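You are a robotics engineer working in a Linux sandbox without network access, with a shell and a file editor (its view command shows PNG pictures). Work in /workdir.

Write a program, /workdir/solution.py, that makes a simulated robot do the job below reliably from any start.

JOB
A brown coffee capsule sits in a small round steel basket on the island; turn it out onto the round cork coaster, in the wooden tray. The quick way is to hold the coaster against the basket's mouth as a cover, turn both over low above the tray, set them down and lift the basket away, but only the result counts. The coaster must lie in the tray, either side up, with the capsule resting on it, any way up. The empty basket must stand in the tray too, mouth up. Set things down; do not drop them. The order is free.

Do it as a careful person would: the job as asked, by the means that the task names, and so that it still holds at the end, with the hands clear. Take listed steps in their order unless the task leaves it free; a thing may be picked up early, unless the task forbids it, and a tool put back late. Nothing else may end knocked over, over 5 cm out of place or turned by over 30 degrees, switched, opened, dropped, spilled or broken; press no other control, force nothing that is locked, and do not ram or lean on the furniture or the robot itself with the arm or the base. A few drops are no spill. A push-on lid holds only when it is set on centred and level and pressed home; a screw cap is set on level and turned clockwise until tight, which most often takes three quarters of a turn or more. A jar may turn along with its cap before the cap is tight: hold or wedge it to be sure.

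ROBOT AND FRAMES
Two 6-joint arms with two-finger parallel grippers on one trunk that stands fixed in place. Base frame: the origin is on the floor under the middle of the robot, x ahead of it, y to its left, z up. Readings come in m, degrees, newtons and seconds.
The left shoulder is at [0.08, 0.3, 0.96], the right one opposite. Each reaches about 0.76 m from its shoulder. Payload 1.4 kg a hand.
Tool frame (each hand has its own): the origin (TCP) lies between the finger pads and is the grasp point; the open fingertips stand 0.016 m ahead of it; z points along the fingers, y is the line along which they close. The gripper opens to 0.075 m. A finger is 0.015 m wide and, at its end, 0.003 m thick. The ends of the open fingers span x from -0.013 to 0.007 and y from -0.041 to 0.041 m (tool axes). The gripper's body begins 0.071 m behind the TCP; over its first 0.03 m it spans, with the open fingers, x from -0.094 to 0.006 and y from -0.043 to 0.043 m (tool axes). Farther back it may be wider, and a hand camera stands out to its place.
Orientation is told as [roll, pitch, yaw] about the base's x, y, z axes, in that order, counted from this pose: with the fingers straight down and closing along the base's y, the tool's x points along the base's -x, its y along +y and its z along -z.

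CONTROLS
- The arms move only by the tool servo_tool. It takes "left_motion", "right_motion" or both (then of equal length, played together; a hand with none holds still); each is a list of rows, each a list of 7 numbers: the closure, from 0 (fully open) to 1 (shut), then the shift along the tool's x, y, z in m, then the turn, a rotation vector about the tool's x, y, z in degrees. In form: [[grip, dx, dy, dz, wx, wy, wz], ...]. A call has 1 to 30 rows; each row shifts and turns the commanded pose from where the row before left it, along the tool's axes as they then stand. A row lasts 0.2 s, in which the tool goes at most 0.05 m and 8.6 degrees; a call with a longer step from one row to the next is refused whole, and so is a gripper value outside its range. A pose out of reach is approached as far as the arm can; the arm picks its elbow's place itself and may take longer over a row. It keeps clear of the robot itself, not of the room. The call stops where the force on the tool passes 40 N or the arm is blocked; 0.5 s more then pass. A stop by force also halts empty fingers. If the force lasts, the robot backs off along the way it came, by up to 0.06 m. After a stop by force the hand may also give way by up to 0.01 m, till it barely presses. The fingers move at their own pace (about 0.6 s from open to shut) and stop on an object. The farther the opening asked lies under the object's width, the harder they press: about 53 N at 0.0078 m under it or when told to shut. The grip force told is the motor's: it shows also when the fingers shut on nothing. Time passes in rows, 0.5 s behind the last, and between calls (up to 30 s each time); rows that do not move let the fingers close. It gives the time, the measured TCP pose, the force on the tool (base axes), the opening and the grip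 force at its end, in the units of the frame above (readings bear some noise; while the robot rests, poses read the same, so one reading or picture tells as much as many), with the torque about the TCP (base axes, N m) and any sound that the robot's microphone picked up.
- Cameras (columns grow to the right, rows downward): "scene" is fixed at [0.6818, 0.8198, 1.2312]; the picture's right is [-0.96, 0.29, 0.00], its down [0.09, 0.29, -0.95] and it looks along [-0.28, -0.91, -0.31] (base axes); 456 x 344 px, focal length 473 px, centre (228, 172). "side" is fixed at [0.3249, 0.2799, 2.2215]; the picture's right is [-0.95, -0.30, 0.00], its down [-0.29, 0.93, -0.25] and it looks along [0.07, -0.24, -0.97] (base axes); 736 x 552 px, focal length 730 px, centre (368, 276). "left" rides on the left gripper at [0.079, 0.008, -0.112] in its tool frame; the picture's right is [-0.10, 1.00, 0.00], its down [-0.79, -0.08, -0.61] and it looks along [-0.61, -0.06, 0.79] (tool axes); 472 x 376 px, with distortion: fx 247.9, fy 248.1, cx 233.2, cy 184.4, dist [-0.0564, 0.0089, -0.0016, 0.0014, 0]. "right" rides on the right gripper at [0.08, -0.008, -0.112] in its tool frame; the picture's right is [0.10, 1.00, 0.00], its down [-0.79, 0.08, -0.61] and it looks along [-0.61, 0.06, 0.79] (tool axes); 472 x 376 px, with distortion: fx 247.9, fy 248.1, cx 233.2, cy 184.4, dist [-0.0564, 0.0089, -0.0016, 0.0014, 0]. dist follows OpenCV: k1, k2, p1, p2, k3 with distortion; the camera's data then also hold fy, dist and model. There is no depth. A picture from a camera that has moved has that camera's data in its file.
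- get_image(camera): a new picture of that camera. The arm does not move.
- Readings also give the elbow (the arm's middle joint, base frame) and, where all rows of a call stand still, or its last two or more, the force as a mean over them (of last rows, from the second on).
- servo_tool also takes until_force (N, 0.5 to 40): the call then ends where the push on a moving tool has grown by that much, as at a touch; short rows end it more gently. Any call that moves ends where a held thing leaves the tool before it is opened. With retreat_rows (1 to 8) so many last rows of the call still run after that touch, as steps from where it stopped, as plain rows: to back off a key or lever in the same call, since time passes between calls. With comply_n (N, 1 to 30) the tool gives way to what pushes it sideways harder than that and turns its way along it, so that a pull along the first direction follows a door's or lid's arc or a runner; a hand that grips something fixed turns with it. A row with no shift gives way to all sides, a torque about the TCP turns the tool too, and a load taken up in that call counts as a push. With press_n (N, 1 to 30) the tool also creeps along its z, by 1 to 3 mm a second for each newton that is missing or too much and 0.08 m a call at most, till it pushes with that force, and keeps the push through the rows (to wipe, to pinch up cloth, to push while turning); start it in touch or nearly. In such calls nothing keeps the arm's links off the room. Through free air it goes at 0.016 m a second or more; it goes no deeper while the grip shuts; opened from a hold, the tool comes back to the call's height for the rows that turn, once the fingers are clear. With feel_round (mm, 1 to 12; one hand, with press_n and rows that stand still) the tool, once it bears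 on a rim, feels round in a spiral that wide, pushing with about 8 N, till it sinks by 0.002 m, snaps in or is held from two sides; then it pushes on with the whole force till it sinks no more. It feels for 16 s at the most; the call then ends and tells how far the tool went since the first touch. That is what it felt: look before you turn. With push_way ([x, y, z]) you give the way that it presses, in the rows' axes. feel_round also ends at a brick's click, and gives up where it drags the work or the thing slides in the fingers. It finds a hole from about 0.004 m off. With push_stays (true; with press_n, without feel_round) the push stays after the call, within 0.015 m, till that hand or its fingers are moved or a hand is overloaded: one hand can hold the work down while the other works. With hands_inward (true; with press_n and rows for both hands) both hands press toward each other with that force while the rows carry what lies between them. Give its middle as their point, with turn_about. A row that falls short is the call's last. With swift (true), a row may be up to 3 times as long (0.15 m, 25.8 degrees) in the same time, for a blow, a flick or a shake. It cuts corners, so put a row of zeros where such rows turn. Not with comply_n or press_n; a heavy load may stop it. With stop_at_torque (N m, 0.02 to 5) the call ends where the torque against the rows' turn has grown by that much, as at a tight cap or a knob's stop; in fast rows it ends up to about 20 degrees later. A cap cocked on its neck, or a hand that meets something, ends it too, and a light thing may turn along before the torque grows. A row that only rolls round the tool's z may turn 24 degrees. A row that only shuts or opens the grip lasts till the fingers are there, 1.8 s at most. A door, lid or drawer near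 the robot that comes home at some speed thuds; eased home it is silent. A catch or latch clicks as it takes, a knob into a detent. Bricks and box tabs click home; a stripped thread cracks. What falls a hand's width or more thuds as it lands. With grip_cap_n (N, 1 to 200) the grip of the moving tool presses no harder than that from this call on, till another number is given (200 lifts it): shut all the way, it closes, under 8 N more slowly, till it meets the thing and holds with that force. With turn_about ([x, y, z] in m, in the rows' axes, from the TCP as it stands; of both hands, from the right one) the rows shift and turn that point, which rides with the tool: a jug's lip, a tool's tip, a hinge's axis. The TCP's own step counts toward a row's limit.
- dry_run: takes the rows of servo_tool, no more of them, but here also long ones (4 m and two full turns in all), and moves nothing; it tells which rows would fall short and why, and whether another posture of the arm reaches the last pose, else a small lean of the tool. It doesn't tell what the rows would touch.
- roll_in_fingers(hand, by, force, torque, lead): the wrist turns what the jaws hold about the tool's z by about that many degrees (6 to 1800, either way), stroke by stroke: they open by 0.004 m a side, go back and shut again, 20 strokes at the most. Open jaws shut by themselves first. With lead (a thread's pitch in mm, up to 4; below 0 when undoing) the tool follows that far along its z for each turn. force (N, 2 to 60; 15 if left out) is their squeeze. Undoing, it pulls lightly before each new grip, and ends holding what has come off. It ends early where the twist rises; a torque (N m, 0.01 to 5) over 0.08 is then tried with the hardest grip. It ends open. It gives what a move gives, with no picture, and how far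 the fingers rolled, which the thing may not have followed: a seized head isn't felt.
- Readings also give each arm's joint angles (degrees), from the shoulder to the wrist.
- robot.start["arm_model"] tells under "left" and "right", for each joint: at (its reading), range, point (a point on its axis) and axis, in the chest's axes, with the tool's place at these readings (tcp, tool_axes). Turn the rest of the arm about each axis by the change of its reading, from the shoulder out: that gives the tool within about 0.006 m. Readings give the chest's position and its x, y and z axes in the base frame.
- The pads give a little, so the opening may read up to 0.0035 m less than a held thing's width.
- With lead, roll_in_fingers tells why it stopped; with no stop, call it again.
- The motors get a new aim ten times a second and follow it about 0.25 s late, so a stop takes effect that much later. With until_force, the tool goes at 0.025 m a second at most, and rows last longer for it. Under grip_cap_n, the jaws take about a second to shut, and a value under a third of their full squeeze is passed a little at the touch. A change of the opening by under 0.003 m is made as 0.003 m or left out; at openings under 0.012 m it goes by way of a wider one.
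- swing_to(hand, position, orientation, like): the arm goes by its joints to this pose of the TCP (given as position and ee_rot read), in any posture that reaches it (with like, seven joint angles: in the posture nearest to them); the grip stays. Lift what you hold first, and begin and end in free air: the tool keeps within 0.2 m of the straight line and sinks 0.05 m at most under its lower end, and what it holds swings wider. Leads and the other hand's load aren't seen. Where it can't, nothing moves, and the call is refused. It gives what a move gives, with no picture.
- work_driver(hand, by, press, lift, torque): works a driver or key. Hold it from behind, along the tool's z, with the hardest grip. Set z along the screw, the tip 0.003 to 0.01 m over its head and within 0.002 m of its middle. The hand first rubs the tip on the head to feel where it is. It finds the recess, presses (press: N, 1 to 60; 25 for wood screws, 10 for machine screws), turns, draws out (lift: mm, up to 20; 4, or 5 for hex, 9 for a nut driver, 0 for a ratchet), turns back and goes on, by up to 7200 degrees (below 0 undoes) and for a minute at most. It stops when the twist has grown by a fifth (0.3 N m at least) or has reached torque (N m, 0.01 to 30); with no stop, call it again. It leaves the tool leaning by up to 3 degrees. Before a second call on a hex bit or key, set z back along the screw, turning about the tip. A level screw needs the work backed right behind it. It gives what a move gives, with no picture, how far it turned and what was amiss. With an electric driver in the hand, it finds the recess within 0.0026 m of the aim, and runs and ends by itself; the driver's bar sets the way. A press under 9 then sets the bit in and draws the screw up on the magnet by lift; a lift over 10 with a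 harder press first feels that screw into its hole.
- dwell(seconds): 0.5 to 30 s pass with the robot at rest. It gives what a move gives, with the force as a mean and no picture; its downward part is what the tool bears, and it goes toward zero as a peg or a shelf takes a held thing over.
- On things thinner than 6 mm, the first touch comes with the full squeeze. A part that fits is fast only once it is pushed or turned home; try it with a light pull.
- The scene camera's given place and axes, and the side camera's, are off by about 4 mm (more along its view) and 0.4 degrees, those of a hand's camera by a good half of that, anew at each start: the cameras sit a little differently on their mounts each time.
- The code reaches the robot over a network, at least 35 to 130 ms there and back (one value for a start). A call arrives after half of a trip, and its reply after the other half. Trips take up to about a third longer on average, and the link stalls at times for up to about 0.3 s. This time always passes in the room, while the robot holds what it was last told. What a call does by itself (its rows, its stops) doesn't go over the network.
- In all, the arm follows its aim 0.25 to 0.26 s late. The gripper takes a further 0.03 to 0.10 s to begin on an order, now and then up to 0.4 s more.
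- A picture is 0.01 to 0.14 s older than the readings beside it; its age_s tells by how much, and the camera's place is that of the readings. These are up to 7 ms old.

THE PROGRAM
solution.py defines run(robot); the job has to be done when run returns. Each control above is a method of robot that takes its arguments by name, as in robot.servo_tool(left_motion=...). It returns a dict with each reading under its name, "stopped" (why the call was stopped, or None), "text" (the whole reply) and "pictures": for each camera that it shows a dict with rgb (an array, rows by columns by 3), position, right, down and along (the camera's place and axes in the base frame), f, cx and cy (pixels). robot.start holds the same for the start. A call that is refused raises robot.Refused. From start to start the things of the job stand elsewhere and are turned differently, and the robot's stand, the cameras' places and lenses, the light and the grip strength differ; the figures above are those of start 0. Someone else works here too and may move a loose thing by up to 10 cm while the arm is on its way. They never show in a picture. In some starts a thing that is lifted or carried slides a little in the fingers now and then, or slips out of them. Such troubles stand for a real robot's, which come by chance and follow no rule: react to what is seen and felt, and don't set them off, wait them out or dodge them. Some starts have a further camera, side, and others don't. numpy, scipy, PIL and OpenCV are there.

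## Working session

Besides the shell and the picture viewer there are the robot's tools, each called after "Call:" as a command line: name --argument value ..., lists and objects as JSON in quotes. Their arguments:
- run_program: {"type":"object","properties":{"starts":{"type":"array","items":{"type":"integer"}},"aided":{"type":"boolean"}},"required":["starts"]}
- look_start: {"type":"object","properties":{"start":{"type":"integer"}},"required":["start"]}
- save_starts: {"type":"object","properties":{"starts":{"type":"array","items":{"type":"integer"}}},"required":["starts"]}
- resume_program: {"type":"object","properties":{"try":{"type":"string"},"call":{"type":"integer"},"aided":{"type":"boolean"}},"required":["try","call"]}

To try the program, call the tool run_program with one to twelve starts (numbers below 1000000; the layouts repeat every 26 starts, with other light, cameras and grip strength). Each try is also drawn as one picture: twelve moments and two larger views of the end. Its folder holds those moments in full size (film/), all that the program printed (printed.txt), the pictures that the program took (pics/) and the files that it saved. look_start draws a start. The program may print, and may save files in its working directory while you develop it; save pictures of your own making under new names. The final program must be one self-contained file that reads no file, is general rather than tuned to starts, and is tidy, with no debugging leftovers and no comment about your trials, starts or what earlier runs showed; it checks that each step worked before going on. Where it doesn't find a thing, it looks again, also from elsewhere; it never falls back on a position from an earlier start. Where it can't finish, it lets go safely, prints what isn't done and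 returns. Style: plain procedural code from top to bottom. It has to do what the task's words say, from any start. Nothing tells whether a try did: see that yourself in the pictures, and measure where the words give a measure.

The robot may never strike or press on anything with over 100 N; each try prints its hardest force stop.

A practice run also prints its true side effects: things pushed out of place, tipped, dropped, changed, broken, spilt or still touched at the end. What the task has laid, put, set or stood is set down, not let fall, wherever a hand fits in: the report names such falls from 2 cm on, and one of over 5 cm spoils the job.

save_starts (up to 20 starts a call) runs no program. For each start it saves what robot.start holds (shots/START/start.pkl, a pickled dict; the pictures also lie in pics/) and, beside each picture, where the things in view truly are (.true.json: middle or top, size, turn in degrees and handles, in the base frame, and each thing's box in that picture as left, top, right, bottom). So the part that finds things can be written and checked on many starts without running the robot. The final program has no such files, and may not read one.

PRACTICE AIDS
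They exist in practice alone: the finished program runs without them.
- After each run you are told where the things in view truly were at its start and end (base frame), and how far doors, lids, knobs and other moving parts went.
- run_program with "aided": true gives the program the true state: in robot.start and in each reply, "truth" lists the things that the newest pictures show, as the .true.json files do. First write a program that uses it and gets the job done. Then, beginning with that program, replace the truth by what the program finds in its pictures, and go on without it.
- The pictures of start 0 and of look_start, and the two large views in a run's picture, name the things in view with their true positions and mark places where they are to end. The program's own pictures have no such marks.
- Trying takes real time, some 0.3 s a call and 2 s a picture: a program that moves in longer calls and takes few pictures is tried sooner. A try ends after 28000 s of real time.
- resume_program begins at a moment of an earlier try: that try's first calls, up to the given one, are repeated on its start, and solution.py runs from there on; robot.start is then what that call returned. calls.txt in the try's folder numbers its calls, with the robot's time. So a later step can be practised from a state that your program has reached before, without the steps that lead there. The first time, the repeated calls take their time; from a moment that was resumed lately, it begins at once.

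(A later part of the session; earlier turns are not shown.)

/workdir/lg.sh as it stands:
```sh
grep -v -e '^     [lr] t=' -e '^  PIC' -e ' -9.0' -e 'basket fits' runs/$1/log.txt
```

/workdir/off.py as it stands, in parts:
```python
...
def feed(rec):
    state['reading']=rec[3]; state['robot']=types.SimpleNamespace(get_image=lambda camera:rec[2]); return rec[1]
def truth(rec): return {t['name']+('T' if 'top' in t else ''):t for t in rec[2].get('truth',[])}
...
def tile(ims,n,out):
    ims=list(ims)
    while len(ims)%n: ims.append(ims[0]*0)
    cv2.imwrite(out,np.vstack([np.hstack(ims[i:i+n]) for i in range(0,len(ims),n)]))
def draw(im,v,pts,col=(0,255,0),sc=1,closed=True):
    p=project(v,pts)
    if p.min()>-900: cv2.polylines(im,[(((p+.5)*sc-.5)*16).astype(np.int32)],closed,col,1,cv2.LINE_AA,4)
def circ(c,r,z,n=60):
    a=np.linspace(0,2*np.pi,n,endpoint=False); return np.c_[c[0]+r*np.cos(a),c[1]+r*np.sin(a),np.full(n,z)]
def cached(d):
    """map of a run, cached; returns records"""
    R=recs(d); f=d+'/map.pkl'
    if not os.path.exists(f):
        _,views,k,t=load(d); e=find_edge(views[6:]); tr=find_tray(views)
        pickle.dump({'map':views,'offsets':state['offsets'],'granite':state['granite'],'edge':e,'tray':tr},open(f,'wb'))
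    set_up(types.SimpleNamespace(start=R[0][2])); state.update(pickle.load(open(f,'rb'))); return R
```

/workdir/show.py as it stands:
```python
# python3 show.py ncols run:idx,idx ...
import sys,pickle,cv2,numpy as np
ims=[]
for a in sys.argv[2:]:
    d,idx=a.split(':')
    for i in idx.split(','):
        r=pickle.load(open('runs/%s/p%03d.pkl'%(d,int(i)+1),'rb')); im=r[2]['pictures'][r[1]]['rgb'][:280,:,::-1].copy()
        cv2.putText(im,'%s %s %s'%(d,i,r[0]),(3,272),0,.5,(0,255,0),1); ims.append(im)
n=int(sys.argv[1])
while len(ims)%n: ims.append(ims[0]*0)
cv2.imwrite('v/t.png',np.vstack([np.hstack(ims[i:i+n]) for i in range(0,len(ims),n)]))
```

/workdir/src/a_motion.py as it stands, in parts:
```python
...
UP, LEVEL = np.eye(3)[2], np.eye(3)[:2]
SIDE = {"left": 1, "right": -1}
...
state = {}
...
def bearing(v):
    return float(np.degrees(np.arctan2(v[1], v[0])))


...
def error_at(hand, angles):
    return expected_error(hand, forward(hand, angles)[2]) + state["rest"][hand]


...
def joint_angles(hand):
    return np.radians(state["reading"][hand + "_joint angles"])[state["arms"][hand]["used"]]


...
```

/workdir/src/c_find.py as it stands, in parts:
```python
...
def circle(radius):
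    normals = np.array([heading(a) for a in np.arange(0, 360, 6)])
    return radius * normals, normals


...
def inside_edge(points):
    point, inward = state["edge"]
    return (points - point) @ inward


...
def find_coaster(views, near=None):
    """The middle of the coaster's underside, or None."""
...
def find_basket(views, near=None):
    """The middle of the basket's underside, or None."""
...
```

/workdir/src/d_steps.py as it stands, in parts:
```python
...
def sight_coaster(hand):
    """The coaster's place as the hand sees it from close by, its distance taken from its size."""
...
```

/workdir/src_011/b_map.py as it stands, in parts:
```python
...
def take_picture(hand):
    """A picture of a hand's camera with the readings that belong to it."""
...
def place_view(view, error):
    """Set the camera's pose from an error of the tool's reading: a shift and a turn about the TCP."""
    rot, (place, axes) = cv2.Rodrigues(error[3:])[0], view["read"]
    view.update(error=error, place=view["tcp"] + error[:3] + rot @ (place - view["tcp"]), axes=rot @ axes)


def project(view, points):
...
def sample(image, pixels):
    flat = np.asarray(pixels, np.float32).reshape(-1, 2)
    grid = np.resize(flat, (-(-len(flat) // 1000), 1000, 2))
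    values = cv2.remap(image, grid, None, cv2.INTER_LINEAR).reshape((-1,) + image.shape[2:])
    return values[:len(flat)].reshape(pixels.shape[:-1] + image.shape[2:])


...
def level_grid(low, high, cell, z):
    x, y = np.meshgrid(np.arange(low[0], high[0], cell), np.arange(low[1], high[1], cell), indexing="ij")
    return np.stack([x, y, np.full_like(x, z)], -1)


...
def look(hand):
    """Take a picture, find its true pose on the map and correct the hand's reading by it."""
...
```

Call:
run_program --starts '[20,40,41,42,43,44,45,46,47,48,49,50]' --aided true

```text
start 20: the program ran to its end; ended at 200 s after 175 calls; force stops 0; side effects: none; picture: runs/014_start20/film.png
truly, at the start (base frame, m): cork coaster middle [0.57, -0.274, 0.878], turned -55.0 degrees; wooden tray top [0.51, 0.2, 0.884], turned -90.0 degrees; coffee capsule middle [0.51, -0.12, 0.892], turned -90.0 degrees; moka basket middle [0.51, -0.12, 0.888], turned -90.0 degrees; wooden tray middle [0.51, 0.2, 0.895], turned -90.0 degrees; egg middle [0.733, -0.317, 0.9], turned 167.0 degrees; egg middle [0.745, -0.373, 0.9], turned 157.0 degrees; earthenware dish middle [0.75, -0.34, 0.891], turned 85.0 degrees
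truly, at the end (base frame, m): cork coaster middle [0.527, 0.253, 0.887], turned -24.0 degrees; wooden tray top [0.51, 0.2, 0.884], turned -90.0 degrees; coffee capsule middle [0.534, 0.253, 0.904], turned -169.0 degrees; moka basket middle [0.452, 0.106, 0.897], turned -99.0 degrees; wooden tray middle [0.51, 0.2, 0.895], turned -90.0 degrees
basket coaster capsule

start 40: the program ran to its end; ended at 180 s after 154 calls; force stops 0; side effects: none; picture: runs/014_start40/film.png
truly, at the start (base frame, m): cork coaster middle [0.474, -0.228, 0.878], turned -123.0 degrees; wooden tray top [0.51, 0.25, 0.884], turned -90.0 degrees; coffee capsule middle [0.51, -0.07, 0.892], turned -90.0 degrees; moka basket middle [0.51, -0.07, 0.888], turned -90.0 degrees; wooden tray middle [0.51, 0.25, 0.895], turned -90.0 degrees; earthenware dish middle [0.75, -0.29, 0.891], turned 85.0 degrees
truly, at the end (base frame, m): cork coaster middle [0.531, 0.294, 0.887], turned -84.0 degrees; wooden tray top [0.51, 0.25, 0.884], turned -90.0 degrees; coffee capsule middle [0.539, 0.293, 0.904], turned -54.0 degrees; moka basket middle [0.46, 0.158, 0.897], turned -70.0 degrees; wooden tray middle [0.51, 0.25, 0.895], turned -90.0 degrees
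basket coaster capsule

start 41: the program ran to its end; ended at 252 s after 189 calls; force stops 0; side effects: none; picture: runs/014_start41/film.png
truly, at the start (base frame, m): cork coaster middle [0.392, -0.191, 0.878], turned 46.0 degrees; wooden tray top [0.425, 0.26, 0.884], turned -89.0 degrees; coffee capsule middle [0.46, -0.02, 0.892], turned -90.0 degrees; moka basket middle [0.46, -0.02, 0.888], turned -90.0 degrees; wooden tray middle [0.425, 0.26, 0.895], turned -89.0 degrees; teaspoon middle [0.68, -0.4, 0.877], turned -21.0 degrees; egg middle [0.695, -0.273, 0.9], turned 157.0 degrees; egg middle [0.683, -0.217, 0.9], turned 167.0 degrees; earthenware dish middle [0.7, -0.24, 0.891], turned 85.0 degrees
truly, at the end (base frame, m): cork coaster middle [0.448, 0.294, 0.887], turned 79.0 degrees; wooden tray top [0.425, 0.26, 0.884], turned -89.0 degrees; coffee capsule middle [0.456, 0.295, 0.904], turned -44.0 degrees; moka basket middle [0.379, 0.161, 0.897], turned -65.0 degrees; wooden tray middle [0.425, 0.26, 0.895], turned -89.0 degrees
basket coaster coaster coaster capsule

start 42: the program ran to its end; ended at 207 s after 179 calls; force stops 0; side effects: none; picture: runs/014_start42/film.png
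truly, at the start (base frame, m): cork coaster middle [0.585, -0.251, 0.878], turned 127.0 degrees; wooden tray top [0.517, 0.229, 0.884], turned 89.0 degrees; coffee capsule middle [0.56, -0.07, 0.892], turned -90.0 degrees; moka basket middle [0.56, -0.07, 0.888], turned -90.0 degrees; wooden tray middle [0.517, 0.229, 0.895], turned 89.0 degrees
truly, at the end (base frame, m): cork coaster middle [0.54, 0.275, 0.887], turned 152.0 degrees; wooden tray top [0.517, 0.229, 0.884], turned 89.0 degrees; coffee capsule middle [0.544, 0.274, 0.904], turned -87.0 degrees; moka basket middle [0.464, 0.136, 0.897], turned -101.0 degrees; wooden tray middle [0.517, 0.229, 0.895], turned 89.0 degrees
basket coaster t=148 stopped in row 5 (left hand): the held thing left the tool; the commanded pose is now the  []
capsule

start 43: the program ran to its end; ended at 129 s after 110 calls; force stops 0; side effects: none; picture: runs/014_start43/film.png
truly, at the start (base frame, m): cork coaster middle [0.475, -0.242, 0.878], turned 40.0 degrees; wooden tray top [0.51, 0.25, 0.884], turned -90.0 degrees; coffee capsule middle [0.51, -0.07, 0.892], turned -90.0 degrees; moka basket middle [0.51, -0.07, 0.888], turned -90.0 degrees; wooden tray middle [0.51, 0.25, 0.895], turned -90.0 degrees; egg middle [0.733, -0.267, 0.9], turned 167.0 degrees; egg middle [0.745, -0.323, 0.9], turned 157.0 degrees; earthenware dish middle [0.75, -0.29, 0.891], turned 85.0 degrees
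truly, at the end (base frame, m): cork coaster middle [0.368, -0.249, 0.878], turned 44.0 degrees; wooden tray top [0.51, 0.25, 0.884], turned -90.0 degrees; coffee capsule middle [0.456, 0.16, 0.901], turned -66.0 degrees; moka basket middle [0.453, 0.16, 0.897], turned -70.0 degrees; wooden tray middle [0.51, 0.25, 0.895], turned -90.0 degrees
basket coaster coaster coaster coaster coaster coaster coaster coaster coaster coaster Not done: the coaster was not seen to lie in the tray.
Not done: the capsule was not seen to rest on the coaster.

start 44: the program ran to its end; ended at 307 s after 248 calls; force stops 0; side effects: none; picture: runs/014_start44/film.png
truly, at the start (base frame, m): cork coaster middle [0.584, -0.231, 0.878], turned 0.0 degrees; wooden tray top [0.49, 0.216, 0.884], turned -83.0 degrees; coffee capsule middle [0.51, -0.07, 0.892], turned -90.0 degrees; moka basket middle [0.51, -0.07, 0.888], turned -90.0 degrees; wooden tray middle [0.49, 0.216, 0.895], turned -83.0 degrees; egg middle [0.733, -0.267, 0.9], turned 167.0 degrees; egg middle [0.745, -0.323, 0.9], turned 157.0 degrees; earthenware dish middle [0.75, -0.29, 0.891], turned 85.0 degrees
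truly, at the end (base frame, m): cork coaster middle [0.504, 0.265, 0.887], turned 40.0 degrees; wooden tray top [0.49, 0.216, 0.884], turned -83.0 degrees; coffee capsule middle [0.51, 0.265, 0.904], turned -66.0 degrees; moka basket middle [0.446, 0.118, 0.897], turned -93.0 degrees; wooden tray middle [0.49, 0.216, 0.895], turned -83.0 degrees
basket basket coaster coaster coaster coaster coaster capsule

start 45: the program ran to its end; ended at 180 s after 152 calls; force stops 0; side effects: none; picture: runs/014_start45/film.png
truly, at the start (base frame, m): cork coaster middle [0.377, -0.232, 0.878], turned -21.0 degrees; wooden tray top [0.453, 0.215, 0.884], turned 89.0 degrees; coffee capsule middle [0.46, -0.07, 0.892], turned -90.0 degrees; moka basket middle [0.46, -0.07, 0.888], turned -90.0 degrees; wooden tray middle [0.453, 0.215, 0.895], turned 89.0 degrees; egg middle [0.695, -0.323, 0.9], turned 157.0 degrees; egg middle [0.683, -0.267, 0.9], turned 167.0 degrees; teaspoon middle [0.68, -0.45, 0.877], turned -21.0 degrees; earthenware dish middle [0.7, -0.29, 0.891], turned 85.0 degrees
truly, at the end (base frame, m): cork coaster middle [0.471, 0.248, 0.887], turned 0.0 degrees; wooden tray top [0.453, 0.215, 0.884], turned 89.0 degrees; coffee capsule middle [0.477, 0.245, 0.904], turned -67.0 degrees; moka basket middle [0.404, 0.125, 0.897], turned -85.0 degrees; wooden tray middle [0.453, 0.215, 0.895], turned 89.0 degrees
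basket coaster capsule

start 46: the program ran to its end; ended at 200 s after 156 calls; force stops 0; side effects: none; picture: runs/014_start46/film.png
truly, at the start (base frame, m): cork coaster middle [0.57, -0.274, 0.878], turned -55.0 degrees; wooden tray top [0.51, 0.2, 0.884], turned -90.0 degrees; coffee capsule middle [0.51, -0.12, 0.892], turned -90.0 degrees; moka basket middle [0.51, -0.12, 0.888], turned -90.0 degrees; wooden tray middle [0.51, 0.2, 0.895], turned -90.0 degrees; egg middle [0.733, -0.317, 0.9], turned 167.0 degrees; egg middle [0.745, -0.373, 0.9], turned 157.0 degrees; earthenware dish middle [0.75, -0.34, 0.891], turned 85.0 degrees
truly, at the end (base frame, m): cork coaster middle [0.529, 0.246, 0.887], turned -20.0 degrees; wooden tray top [0.51, 0.2, 0.884], turned -90.0 degrees; coffee capsule middle [0.535, 0.247, 0.904], turned -83.0 degrees; moka basket middle [0.457, 0.105, 0.897], turned -97.0 degrees; wooden tray middle [0.51, 0.2, 0.895], turned -90.0 degrees
basket coaster capsule

start 47: the program ran to its end; ended at 183 s after 153 calls; force stops 0; side effects: none; picture: runs/014_start47/film.png
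truly, at the start (base frame, m): cork coaster middle [0.479, -0.194, 0.878], turned 71.0 degrees; wooden tray top [0.482, 0.222, 0.884], turned 90.0 degrees; coffee capsule middle [0.51, -0.07, 0.892], turned -90.0 degrees; moka basket middle [0.51, -0.07, 0.888], turned -90.0 degrees; wooden tray middle [0.482, 0.222, 0.895], turned 90.0 degrees; egg middle [0.733, -0.267, 0.9], turned 167.0 degrees; earthenware dish middle [0.75, -0.29, 0.891], turned 85.0 degrees
truly, at the end (base frame, m): cork coaster middle [0.506, 0.275, 0.887], turned 106.0 degrees; wooden tray top [0.482, 0.222, 0.884], turned 90.0 degrees; coffee capsule middle [0.511, 0.275, 0.904], turned -78.0 degrees; moka basket middle [0.434, 0.128, 0.897], turned -95.0 degrees; wooden tray middle [0.482, 0.222, 0.895], turned 90.0 degrees
basket coaster capsule

start 48: the program ran to its end; ended at 218 s after 179 calls; force stops 0; side effects: none; picture: runs/014_start48/film.png
truly, at the start (base frame, m): cork coaster middle [0.547, -0.254, 0.878], turned -157.0 degrees; wooden tray top [0.489, 0.27, 0.884], turned 83.0 degrees; coffee capsule middle [0.51, -0.07, 0.892], turned -90.0 degrees; moka basket middle [0.51, -0.07, 0.888], turned -90.0 degrees; wooden tray middle [0.489, 0.27, 0.895], turned 83.0 degrees; egg middle [0.733, -0.267, 0.9], turned 167.0 degrees; egg middle [0.745, -0.323, 0.9], turned 157.0 degrees; earthenware dish middle [0.75, -0.29, 0.891], turned 85.0 degrees
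truly, at the end (base frame, m): cork coaster middle [0.513, 0.32, 0.887], turned -117.0 degrees; wooden tray top [0.489, 0.27, 0.884], turned 83.0 degrees; coffee capsule middle [0.517, 0.319, 0.904], turned -56.0 degrees; moka basket middle [0.426, 0.187, 0.897], turned -78.0 degrees; wooden tray middle [0.489, 0.27, 0.895], turned 83.0 degrees
basket coaster capsule

start 49: the program ran to its end; ended at 180 s after 151 calls; force stops 0; side effects: none; picture: runs/014_start49/film.png
truly, at the start (base frame, m): cork coaster middle [0.491, -0.211, 0.878], turned -173.0 degrees; wooden tray top [0.476, 0.261, 0.884], turned -81.0 degrees; coffee capsule middle [0.51, -0.07, 0.892], turned -90.0 degrees; moka basket middle [0.51, -0.07, 0.888], turned -90.0 degrees; wooden tray middle [0.476, 0.261, 0.895], turned -81.0 degrees; egg middle [0.733, -0.267, 0.9], turned 167.0 degrees; egg middle [0.745, -0.323, 0.9], turned 157.0 degrees; earthenware dish middle [0.75, -0.29, 0.891], turned 85.0 degrees
truly, at the end (base frame, m): cork coaster middle [0.498, 0.304, 0.887], turned -137.0 degrees; wooden tray top [0.476, 0.261, 0.884], turned -82.0 degrees; coffee capsule middle [0.503, 0.3, 0.904], turned -68.0 degrees; moka basket middle [0.439, 0.166, 0.897], turned -87.0 degrees; wooden tray middle [0.476, 0.261, 0.895], turned -82.0 degrees
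basket coaster capsule

start 50: the program ran to its end; ended at 179 s after 146 calls; force stops 0; side effects: none; picture: runs/014_start50/film.png
truly, at the start (base frame, m): cork coaster middle [0.559, -0.223, 0.878], turned -101.0 degrees; wooden tray top [0.482, 0.259, 0.884], turned -92.0 degrees; coffee capsule middle [0.51, -0.07, 0.892], turned -90.0 degrees; moka basket middle [0.51, -0.07, 0.888], turned -90.0 degrees; wooden tray middle [0.482, 0.259, 0.895], turned -92.0 degrees; egg middle [0.733, -0.267, 0.9], turned 167.0 degrees; egg middle [0.745, -0.323, 0.9], turned 157.0 degrees; earthenware dish middle [0.75, -0.29, 0.891], turned 85.0 degrees
truly, at the end (base frame, m): cork coaster middle [0.503, 0.306, 0.887], turned -65.0 degrees; wooden tray top [0.482, 0.259, 0.884], turned -92.0 degrees; coffee capsule middle [0.508, 0.306, 0.904], turned -122.0 degrees; moka basket middle [0.426, 0.161, 0.897], turned -96.0 degrees; wooden tray middle [0.482, 0.259, 0.895], turned -92.0 degrees
basket coaster capsule
```

```bash
cd /workdir; python3 sm.py '014_*'
```

```text
014_start20 |basket; grip w5.4 d6; |coaster; pull 13 1; pull 14 2 1; sight 0.74; x10; grip w6.1 d5; |capsule; grip w25.9 d0
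014_start40 |basket; grip w6.5 d3; |coaster; pull 25 2 1; sight 0.66; x8; grip w6.3 d6; |capsule; grip w26.9 d1
014_start41 |basket; grip w6.2 d4; |coaster; pull 25 4 1; sight 0.61; |coaster; sight 0.62; |coaster; sight 0.58; x9; grip w6.9 d9; |capsule; grip w27.4 d1
014_start42 |basket; grip w5.0 d7; |coaster; pull 20 3 1; pull 17 3 0; sight 0.55; x7; STOP stopped in row 5 (left hand): the held thing left the tool; the comman; grip w6.2 d14; |capsule; grip w26.3 d1
014_start43 |basket; grip w6.9 d5; |coaster; pull 20 2 1; |coaster; |coaster; |coaster; |coaster; |coaster; |coaster; |coaster; |coaster; |coaster
014_start44 |basket; lost; |basket; grip w6.1 d4; |coaster; lost; lost; lost; lost; lost; lost; |coaster; pull 24 3 0; sight 0.43; down tilt 6; |coaster; sight 0.43; down tilt 11; |coaster; sight 0.15; down tilt 17; |coaster; sight 0.40; x7; grip w6.1 d18; |capsule; grip w26.2 d0
014_start45 |basket; grip w6.3 d1; |coaster; pull 21 3 0; sight 0.56; x9; grip w6.5 d10; |capsule; grip w24.8 d1
014_start46 |basket; grip w5.5 d4; |coaster; lost; MOVED coaster [-0.023  0.051]; pull 13; lost; sight 0.73; x12; grip w6.3 d6; |capsule; grip w27.2 d2
014_start47 |basket; grip w5.7 d4; |coaster; pull 23 4 -0; sight 0.77; x8; grip w6.2 d7; |capsule; grip w26.5 d1
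014_start48 |basket; grip w4.2 d9; |coaster; pull 18 2 0; pull 20 3 -0; sight 0.66; x9; grip w6.8 d6; |capsule; grip w25.8 d1
014_start49 |basket; grip w6.5 d3; |coaster; pull 22 4 1; sight 0.61; x10; grip w6.0 d5; |capsule; grip w25.7 d3
014_start50 |basket; grip w4.6 d6; |coaster; pull 12 1; sight 0.84; x11; grip w6.1 d8; |capsule; grip w27.4 d2
```

```bash
cd /workdir; sh lg.sh 014_start44 | grep -v -e FOUND -e 'basket tray'| cut -c1-100 | awk '!s[substr($0,1,24)]++' | head -60; grep -B1 -A4 -m3 -e 'PIC 1[0-1] ' -e 'PIC 2[34] ' runs/014_start44/log.txt | grep PIC; grep -B4 'still.*None' runs/014_start4[46]/log.txt | grep PIC | tr '\n' ' ' | sed 's/runs.014_start//g; s/.log.txt//g'; grep -B1 'D sight' runs/014_start4[124]/log.txt | grep PIC | tr '\n' ' ' | sed 's/runs.014_start//g; s/.log.txt//g'
```

```text
 D edge 0.0697 0.3725 -0.06
 D tray [0.475 0.235 0.905] 0.8052 9
 D basket island [ 0.514  -0.054   0.8885] 0.9246
 D coaster island [ 0.59  -0.206  0.882] 0.7824 0.3444
 D basket island [ 0.5171 -0.0546  0.8885] 0.9287
 D carry basket
 D basket island [ 0.5189 -0.0565  0.8885] 0.8454
 D still basket [-0.0004  0.0003  0.    ]
 D basket island [ 0.5166 -0.0582  0.8885] 0.6679
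 D still basket None
SNAP basket down w 0.0238 true [0.51, -0.07, 0.888] yaw -90.0 tilt 0
 D basket island [ 0.519  -0.0562  0.8885] 0.861
 D still basket [-0.0005 -0.0004  0.    ]
 D basket island [ 0.5225 -0.0586  0.8885] 0.7148
 D still basket [-0.0002  0.0005  0.    ]
SNAP basket around w 0.0241 true [0.51, -0.07, 0.888] yaw -90.0 tilt 0
SNAP basket gripped w 0.0061 true [0.507, -0.072, 0.889] yaw -96.0 tilt 1
SNAP basket lifted w 0.0061 true [0.506, -0.073, 0.935] yaw -96.0 tilt 1
SNAP basket carried w 0.0061 true [0.443, 0.115, 0.944] yaw -93.0 tilt 1
SNAP basket down w 0.0061 true [0.446, 0.118, 0.899] yaw -93.0 tilt 2
 D carry coaster
 D coaster island [ 0.6817 -0.1931  0.882 ] 0.5258 0.3243
 D still coaster None
 D coaster island [ 0.5897 -0.2071  0.882 ] 0.8559 0.3257
 D coaster island [ 0.6505 -0.2003  0.882 ] 0.5568 0.342
 D coaster island [ 0.6432 -0.202   0.882 ] 0.5874 0.352
 D coaster island [ 0.6316 -0.205   0.882 ] 0.6722 0.395
 D still coaster [-0.0005 -0.0018  0.    ]
 D still coaster [-0.0039 -0.0006  0.    ]
 D still coaster [0.0044 0.0016 0.    ]
 D pull False
 D coaster island [ 0.4022 -0.2359  0.882 ] 0.9188 0.417
 D still coaster [ 0.0131 -0.0141  0.    ]
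 D left 0.0243
 D coaster island [ 0.3834 -0.238   0.882 ] 0.8284 0.3818
 D still coaster [-0.0212 -0.0025  0.    ]
 D left 0.003
 D still coaster [-0.0028  0.0004  0.    ]
 D left 0.0002
 D sight [ 0.0019 -0.0063 -0.0038] 0.43
 D missing [ 0.0128  0.0067 -0.0041]
SNAP coaster down w 0.0451 true [0.368, -0.245, 0.879] yaw 6.0 tilt 6
 D sight [-0.0012 -0.0076 -0.0025] 0.4381
 D missing [ 0.0092  0.0055 -0.0025]
 D coaster island [ 0.3792 -0.2301  0.882 ] 0.8641 0.3769
 D sight [-0.0145 -0.0069  0.0011] 0.1509
 D sight [-0.0079 -0.008   0.0002] 0.4054
 D missing [ 0.0031  0.0043 -0.0014]
SNAP coaster around w 0.0452 true [0.367, -0.242, 0.878] yaw 6.0 tilt 0
SNAP coaster gripped w 0.0061 true [0.384, -0.237, 0.896] yaw 13.0 tilt 20
SNAP coaster inboard w 0.0061 true [0.449, -0.193, 0.904] yaw 15.0 tilt 28
SNAP coaster carried w 0.0061 true [0.503, 0.264, 0.955] yaw 43.0 tilt 29
SNAP coaster laid w 0.0061 true [0.506, 0.265, 0.914] yaw 46.0 tilt 36
 D coaster tray [0.489  0.2835 0.891 ] 0.3341 0.2395
 D capsule basket [0.4296 0.1325 0.914 ] 0.2983
 D carry capsule
 D capsule basket [0.4301 0.1322 0.914 ] 0.3128
 D still capsule [ 0.0002 -0.0002  0.    ]
 D capsule basket [0.4283 0.1347 0.914 ] 0.2861
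 D still capsule [-0.0021  0.0004  0.    ]
  PIC 10 right 
  PIC 11 right 
  PIC 23 right 
44-  PIC 11 right  44-  PIC 23 right  44-  PIC 25 right  44-  PIC 27 right  44-  PIC 29 right  44-  PIC 31 right  44-  PIC 33 right  46-  PIC 20 right  46-  PIC 27 right  41-  PIC 26 left  41-  PIC 29 left  41-  PIC 32 left  42-  PIC 33 left  44-  PIC 48 left  44-  PIC 51 left  44-  PIC 54 left  44-  PIC 57 left  
```

```bash
cd /workdir; grep -m1 -B6 -A14 'D sight' runs/014_start41/log.txt | cut -c1-130; grep -A14 'D sight' runs/014_start42/log.txt | cut -c1-250
```

```text
FOUND coaster [ 0.3275 -0.186   0.875 ] true [0.319, -0.194, 0.878] yaw 46.0 tilt 0
     r t=105.5 p=[ 0.2401 -0.5206  1.0373] lag=[ 0.1 -0.2 -2.1] w=0.0745 gf=0.1 
     l t=110.2 p=[ 0.3279 -0.0663  1.0236] lag=[-0.7  0.2  4.7] w=0.075 gf=0.0 
     l t=112.5 p=[ 0.2694 -0.157   0.9746] lag=[ 1.  -0.7  4.9] w=0.075 gf=0.0 
     l t=113.9 p=[ 0.2681 -0.157   0.9066] lag=[-0.4 -0.6  5.3] w=0.0449 gf=0.0 
  PIC 26 left 
 D sight [ 0.0136 -0.0067  0.0019] 0.6191
     l t=115.3 p=[ 0.2672 -0.1537  0.8887] lag=[-1.2  2.3  1.5] w=0.0449 gf=0.1 
     l t=117.3 p=[ 0.2846 -0.1748  0.8869] lag=[-18.5   1.2  -0.4] w=0.0449 gf=0.0 
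     l t=118.3 p=[ 0.2857 -0.1798  0.8847] lag=[-28.6  -3.9  -3. ] w=0.0449 gf=0.0 
     l t=119.1 p=[ 0.2859 -0.1801  0.8849] lag=[-28.5  -8.1  -5.2] w=0.0449 gf=0.0 
     l t=119.9 p=[ 0.2859 -0.1799  0.8851] lag=[-28.5 -11.9  -7.1] w=0.0449 gf=0.4 
 D missing [0.0165 0.0049 0.0025]
     l t=121.5 p=[ 0.2716 -0.1439  0.8853] lag=[ 1.1 -0.4 -7.2] w=0.0449 gf=0.0 
  PIC 27 left coaster down
SNAP coaster down w 0.0449 true [0.319, -0.194, 0.878] yaw 46.0 tilt 0
     l t=122.5 p=[ 0.2716 -0.1438  0.8853] lag=[ 1.1 -0.4 -7.3] w=0.0449 gf=0.0 
     l t=123.9 p=[ 0.2717 -0.1417  0.9627] lag=[ 1.3  1.8 -7.5] w=0.0449 gf=0.1 
     l t=129.3 p=[0.2395 0.5198 1.0346] lag=[-0.  -0.9 -4.4] w=0.0449 gf=0.0 
     r t=132.0 p=[ 0.3338 -0.1827  0.9803] lag=[-1.3  0.4  0.7] w=0.0745 gf=0.0 
  PIC 28 right 
 D sight [0.0131 0.0019 0.0017] 0.5596
     l t=139.5 p=[ 0.3585 -0.1875  0.8885] lag=[-1.8  2.1  0.9] w=0.0454 gf=0.0 
     l t=141.5 p=[ 0.3883 -0.2093  0.8921] lag=[-6.6  0.3  4.5] w=0.0454 gf=0.0 
     l t=142.5 p=[ 0.3886 -0.2121  0.8902] lag=[-11.5  -2.2   6.2] w=0.0454 gf=0.2 
     l t=143.3 p=[ 0.3893 -0.2135  0.8887] lag=[-15.9  -5.6   6.7] w=0.0454 gf=0.8 
     l t=144.1 p=[ 0.3894 -0.2136  0.8878] lag=[-17.5  -8.8   6.7] w=0.0454 gf=0.0 
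 D missing [ 0.0055  0.004  -0.0002]
  PIC 34 left coaster around
SNAP coaster around w 0.0454 true [0.417, -0.217, 0.878] yaw 133.0 tilt 0
     l t=145.9 p=[ 0.3905 -0.2118  0.8908] lag=[-16.4  -7.  -19. ] w=0.0454 gf=0.4 
     l t=148.4 p=[ 0.4048 -0.2062  0.9051] lag=[-2.1 -1.4 -7.7] w=0.0115 gf=0.1 stopped in row 5 (left hand): the held thing left the tool; the commanded pose is now the measured one
     l t=149.4 p=[ 0.4048 -0.2072  0.9061] lag=[ 0. -1.  1.] w=0.0062 gf=58.6 
  PIC 35 left coaster gripped
SNAP coaster gripped w 0.0062 true [0.431, -0.219, 0.892] yaw 122.0 tilt 21
     l t=151.2 p=[ 0.4648 -0.1669  0.9172] lag=[ -3.1   1.4 -14.4] w=0.0059 gf=59.3 
```

```bash
cd /workdir; cat > t19.py <<'E'
# python3 t19.py run:idx ... : the close sight of the coaster: prior (red), fit (green), and the wood shade
exec(open('off.py').read())
L=[]
def DEBUG(*a): L.append(a)
ims=[]
for a in sys.argv[2:]:
    d,idx=a.split(':'); R=cached('runs/'+d)
    for i in map(int,idx.split(',')):
        r=R[i]; feed(r); state.update(r[4]); state['rest']={h:np.zeros(6) for h in SIDE}; h=r[1]
        v=take_picture(h); place_view(v,error_at(h,joint_angles(h))); foot=state['at']['coaster']; L.clear(); sight_coaster(h); seen=foot+L[0][1]
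        im=v['rgb'][...,::-1].copy()
        for z in(0,.007): draw(im,v,circ(foot,.042,foot[2]+z),(0,0,255)); draw(im,v,circ(seen,.042,seen[2]+z))
        e,n=state['edge']; t=np.cross(UP,n); p=foot-inside_edge(foot)*n; draw(im,v,np.array([p+s*t+(seen-foot) for s in np.linspace(-.05,.15,20)]),(255,255,0),closed=False)
        cv2.putText(im,'%s %d %s %.2f'%(d,i,(L[0][1]*1e3).round(),L[0][2]),(3,272),0,.45,(0,255,0),1); ims.append(im[:280])
tile(ims,int(sys.argv[1]),'v/t.png')
E
python3 t19.py 4 014_start41:26,32 014_start42:33 014_start44:48,51,54,57 014_start50:$(grep -B1 'D sight' runs/014_start50/log.txt | awk '/PIC/{print $2}'); cp v/t.png v/t1.png; python3 show.py 4 014_start44:11,23,31 014_start46:27
```

```text
(no output)
```

View /workdir/v/t1.png

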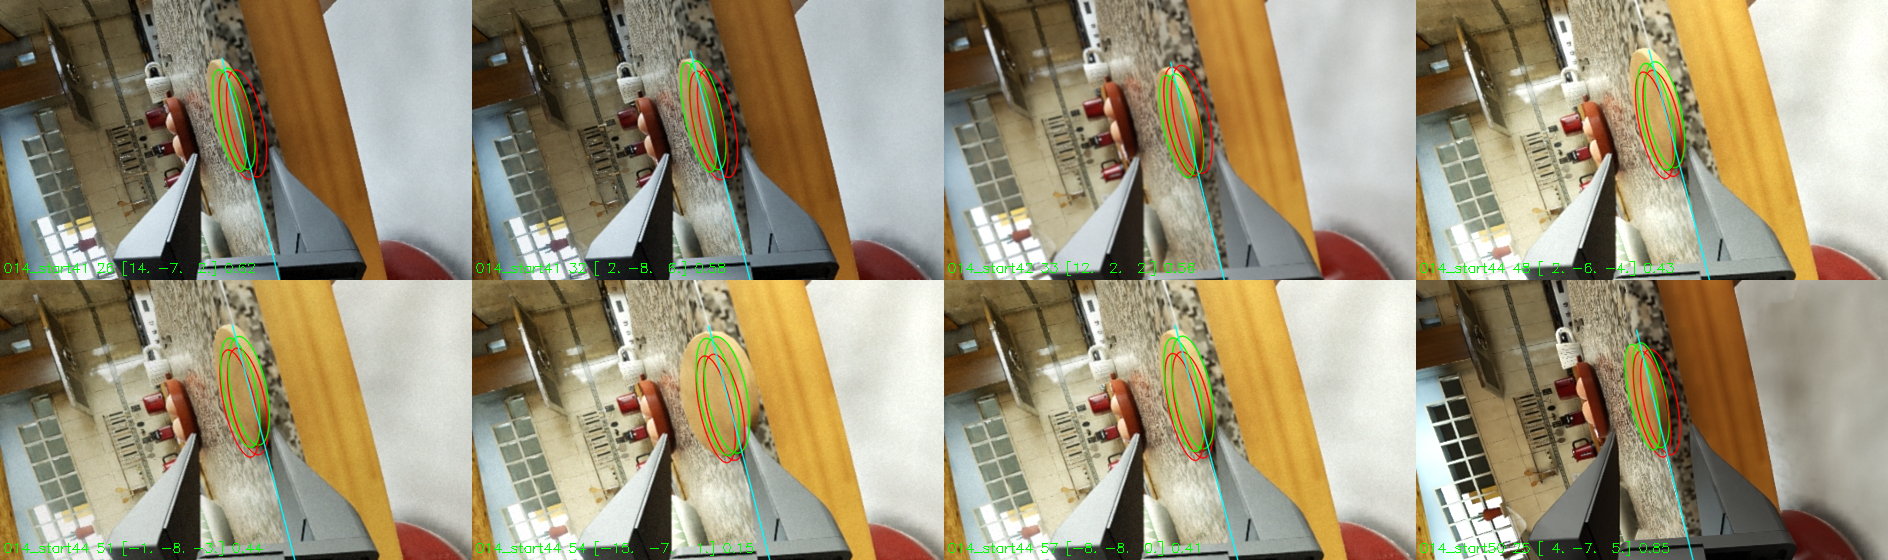

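View /workdir/v/t.png

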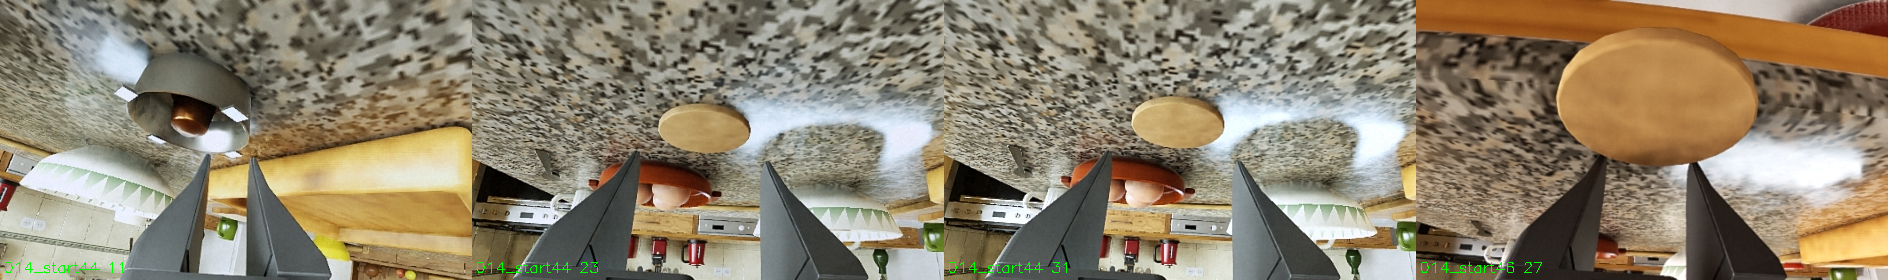

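```bash
cd /workdir; cat > t20.py <<'E'
exec(open('off.py').read())
R=cached('runs/014_start44')
for i in range(40,60):
    t=truth(R[i]).get('cork coaster'); print(i,R[i][0],R[i][1],R[i][2]['time_s'] if 'time_s' in R[i][2] else '',t and (t['centre'],t['yaw'],t['tilt']))
print(state['edge'],state['granite'])
ims=[]
g=lambda a,lo,hi:cv2.applyColorMap(np.clip((a-lo)/(hi-lo)*255,0,255).astype(np.uint8),cv2.COLORMAP_TURBO)
for i in (23,24,44,48):
    v=take_picture(feed(R[i])); ims.append(np.vstack([v['rgb'][:220,:,::-1],g(v['yellow'],-.2,.8)[:220],g(v['red'],-.2,.6)[:220]]))
tile(ims,4,'v/t.png')
E
python3 t20.py
```

```text
40  right  ([0.584, -0.231, 0.878], 0.0, 0)
41  right  ([0.584, -0.231, 0.878], 0.0, 0)
42  right  ([0.584, -0.231, 0.878], 0.0, 0)
43  right  ([0.584, -0.231, 0.878], 0.0, 0)
44  right  ([0.394, -0.247, 0.879], 5.0, 0)
45  right  ([0.373, -0.248, 0.878], 6.0, 0)
46  right  ([0.37, -0.248, 0.879], 6.0, 0)
47  right  ([0.369, -0.248, 0.878], 6.0, 0)
48  left  ([0.369, -0.248, 0.878], 6.0, 0)
49 coaster down left  ([0.368, -0.245, 0.879], 6.0, 6)
50  right  ([0.368, -0.245, 0.878], 6.0, 0)
51  left  ([0.368, -0.245, 0.878], 6.0, 0)
52 coaster down left  ([0.366, -0.241, 0.88], 6.0, 11)
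53  right  ([0.366, -0.241, 0.878], 6.0, 0)
54  left  ([0.366, -0.242, 0.88], 6.0, 17)
55 coaster down left  ([0.366, -0.242, 0.88], 6.0, 17)
56  right  ([0.367, -0.242, 0.878], 6.0, 0)
57  left  ([0.367, -0.242, 0.878], 6.0, 0)
58 coaster around left  ([0.367, -0.242, 0.878], 6.0, 0)
59 coaster gripped left  ([0.384, -0.237, 0.896], 13.0, 20)
(array([ 0.3705, -0.2105,  0.    ]), array([0.9982, 0.06  , 0.    ])) {'left': array([0.2281, 0.0873]), 'right': array([0.1287, 0.0353])}
```

View /workdir/v/t.png

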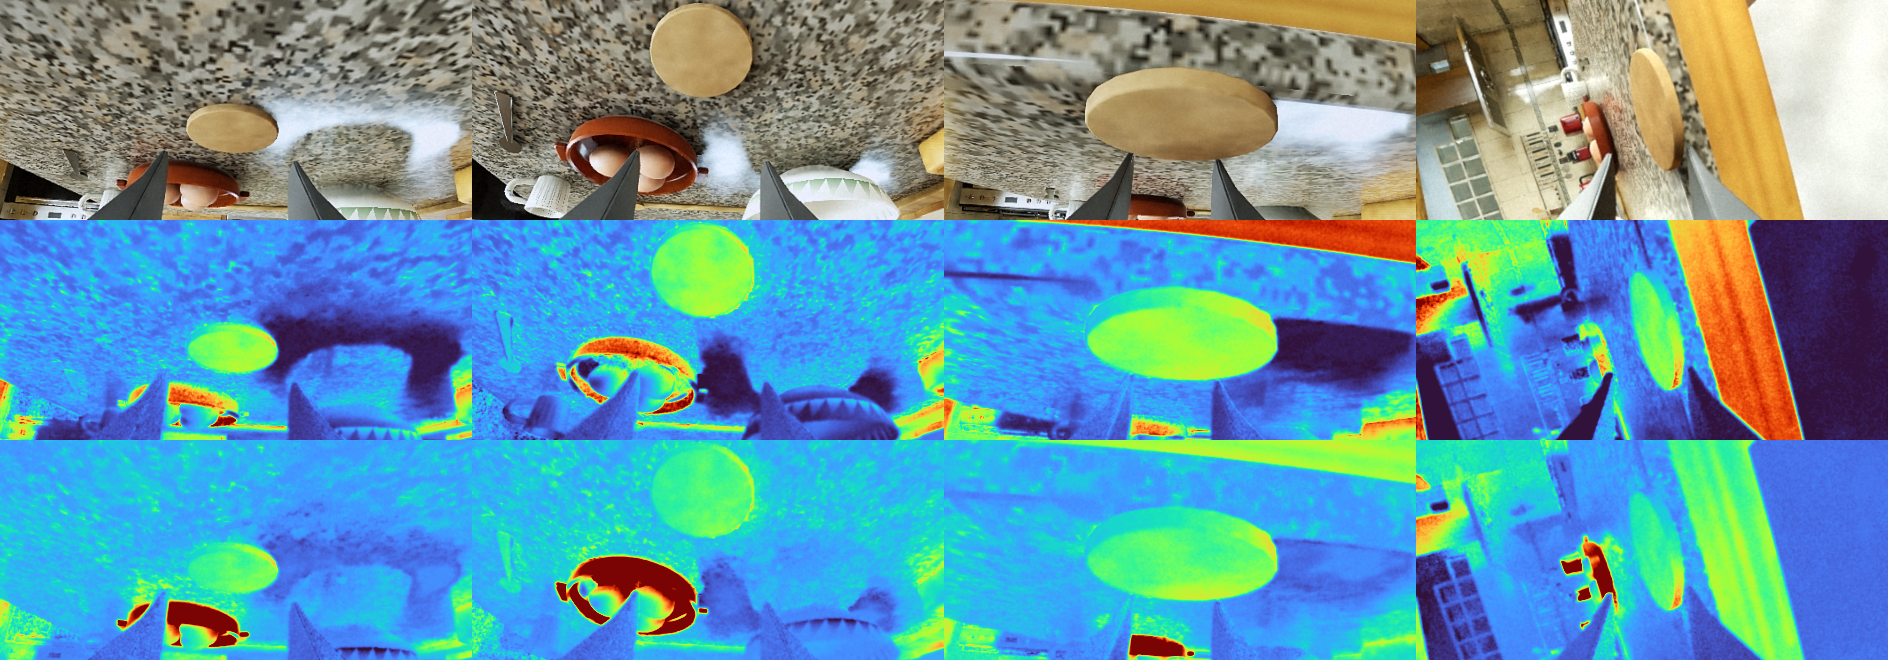

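```bash
cd /workdir; cat > t21.py <<'E'
__name__='x'; exec(open('ds.py').read())
for d in sorted(glob.glob('runs/014_*')):
    R=cached(d); V=state['map']; T=truth(R[0]); f=find_coaster(V); b=find_basket(V)
    A=np.array([state['tray'][0],f,b])[:,:2]; B=np.array([T[n]['centre'] for n in('wooden tray','cork coaster','moka basket')])[:,:2]
    a,b=A-A.mean(0),B-B.mean(0); z=((a[:,0]+1j*a[:,1])*(b[:,0]-1j*b[:,1])).sum()/(b**2).sum()
    print(d[5:],'scale %.3f rot %.1f'%(abs(z),np.degrees(np.angle(z))),'edge rot %.1f'%bearing(state['edge'][1]),[np.degrees(state['offsets'][h]).round(1) for h in SIDE])
R=cached('runs/014_start44'); ims=[]
for i in (23,24,41,47):
    state['at']=R[i][4]['at']; v=look(feed(R[i])); f=find_coaster([v],state['at']['coaster']); print(i,v['matched'],f,(v['error']*[1e3,1e3,1e3,57,57,57]).round(1))
    f=state['at']['coaster'] if f is None else f
    G=level_grid(f-.12,f+.12,.001,.882); w=sample(v['wood'],project(v,G))*sample(v['free'],project(v,G))
    im=cv2.cvtColor((w*255).astype(np.uint8),cv2.COLOR_GRAY2BGR); cv2.circle(im,(120,120),42,(0,255,0)); ims.append(cv2.resize(im,None,fx=1.5,fy=1.5))
tile(ims,4,'v/t.png')
E
python3 t21.py
```

```text
014_start20 scale 1.012 rot 0.1 edge rot -0.0 [array([-0.1,  0.2,  0.2,  1.4, -0.5, -0.5]), array([0.1, 0.1, 0.1, 1.7, 1.6, 0.5])]
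014_start40 scale 1.004 rot 0.0 edge rot -0.0 [array([ 0. , -0.4, -0.4, -1.9, -0.3, -0.7]), array([-0.2, -0.1, -0. , -2. , -0.7, -0.4])]
014_start41 scale 1.003 rot 2.3 edge rot 2.1 [array([-1.4,  0.1, -0.2,  4.1, -1. , -0.4]), array([ 1.1, -0.4,  0.4, -2.4, -1. , -0.9])]
014_start42 scale 1.010 rot 0.1 edge rot -0.0 [array([ 0.1,  0. , -0.2,  0.4,  0.3,  1. ]), array([ 0.4,  0.1, -0. , -0.3,  2.5,  0.6])]
014_start43 scale 1.009 rot 1.4 edge rot 1.0 [array([-0.4,  0.2, -0.2,  3.2,  1.2,  0.6]), array([ 1.2, -0.3, -0. , -0.6,  1.4, -1.4])]
014_start44 scale 1.001 rot 2.9 edge rot 3.4 [array([-2.4,  0.8,  0.4,  5.1, -1.3,  1.5]), array([ 1. , -0.4,  0.6, -3.4, -2.7, -0.1])]
014_start45 scale 1.007 rot 0.5 edge rot 0.7 [array([-0.4, -0.3, -0.5, -0.7, -1.3,  1.7]), array([ 0.4, -0.2, -0.1, -0.9,  0.2, -3.1])]
014_start46 scale 1.009 rot 0.0 edge rot -0.0 [array([-0.1, -0.2, -0.3,  2.3, -0.9, -0. ]), array([0.2, 0.2, 0.4, 1.4, 1.6, 0.1])]
014_start47 scale 1.011 rot -0.5 edge rot -0.3 [array([ 0.6,  0. ,  0.3,  1.1,  0.7, -2.8]), array([-0. ,  0.2,  0. ,  3.2,  1.3, -0.3])]
014_start48 scale 1.006 rot -0.0 edge rot -0.3 [array([-0.1,  0.2,  0. ,  0.6,  0. ,  1.2]), array([-0.4,  0.2,  0.3,  1.6, -1.2, -1.3])]
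014_start49 scale 1.007 rot 0.8 edge rot 0.7 [array([-0.7,  0.3,  0.2,  2.4,  0.5, -1.9]), array([-0.1,  0. ,  0.5,  0.6, -1.8, -0.3])]
014_start50 scale 1.007 rot -0.4 edge rot -0.3 [array([ 0.3, -0.5, -0.5,  0.9,  0.8,  1.8]), array([-0.6,  0.4,  0.4,  0.7, -0.7,  2.9])]
23 0 None [ 8.2 17.5  5.8  2.6 -2.8  2.7]
24 277 [ 0.5945 -0.2083  0.875 ] [18.7 26.  22.1  3.6 -4.6  2.2]
41 462 [ 0.5935 -0.2109  0.875 ] [ 6.9 20.9  4.   3.3 -3.1  2.7]
47 660 [ 0.3842 -0.2369  0.875 ] [10.1 15.8 -2.9  2.8 -3.4  1.5]
```

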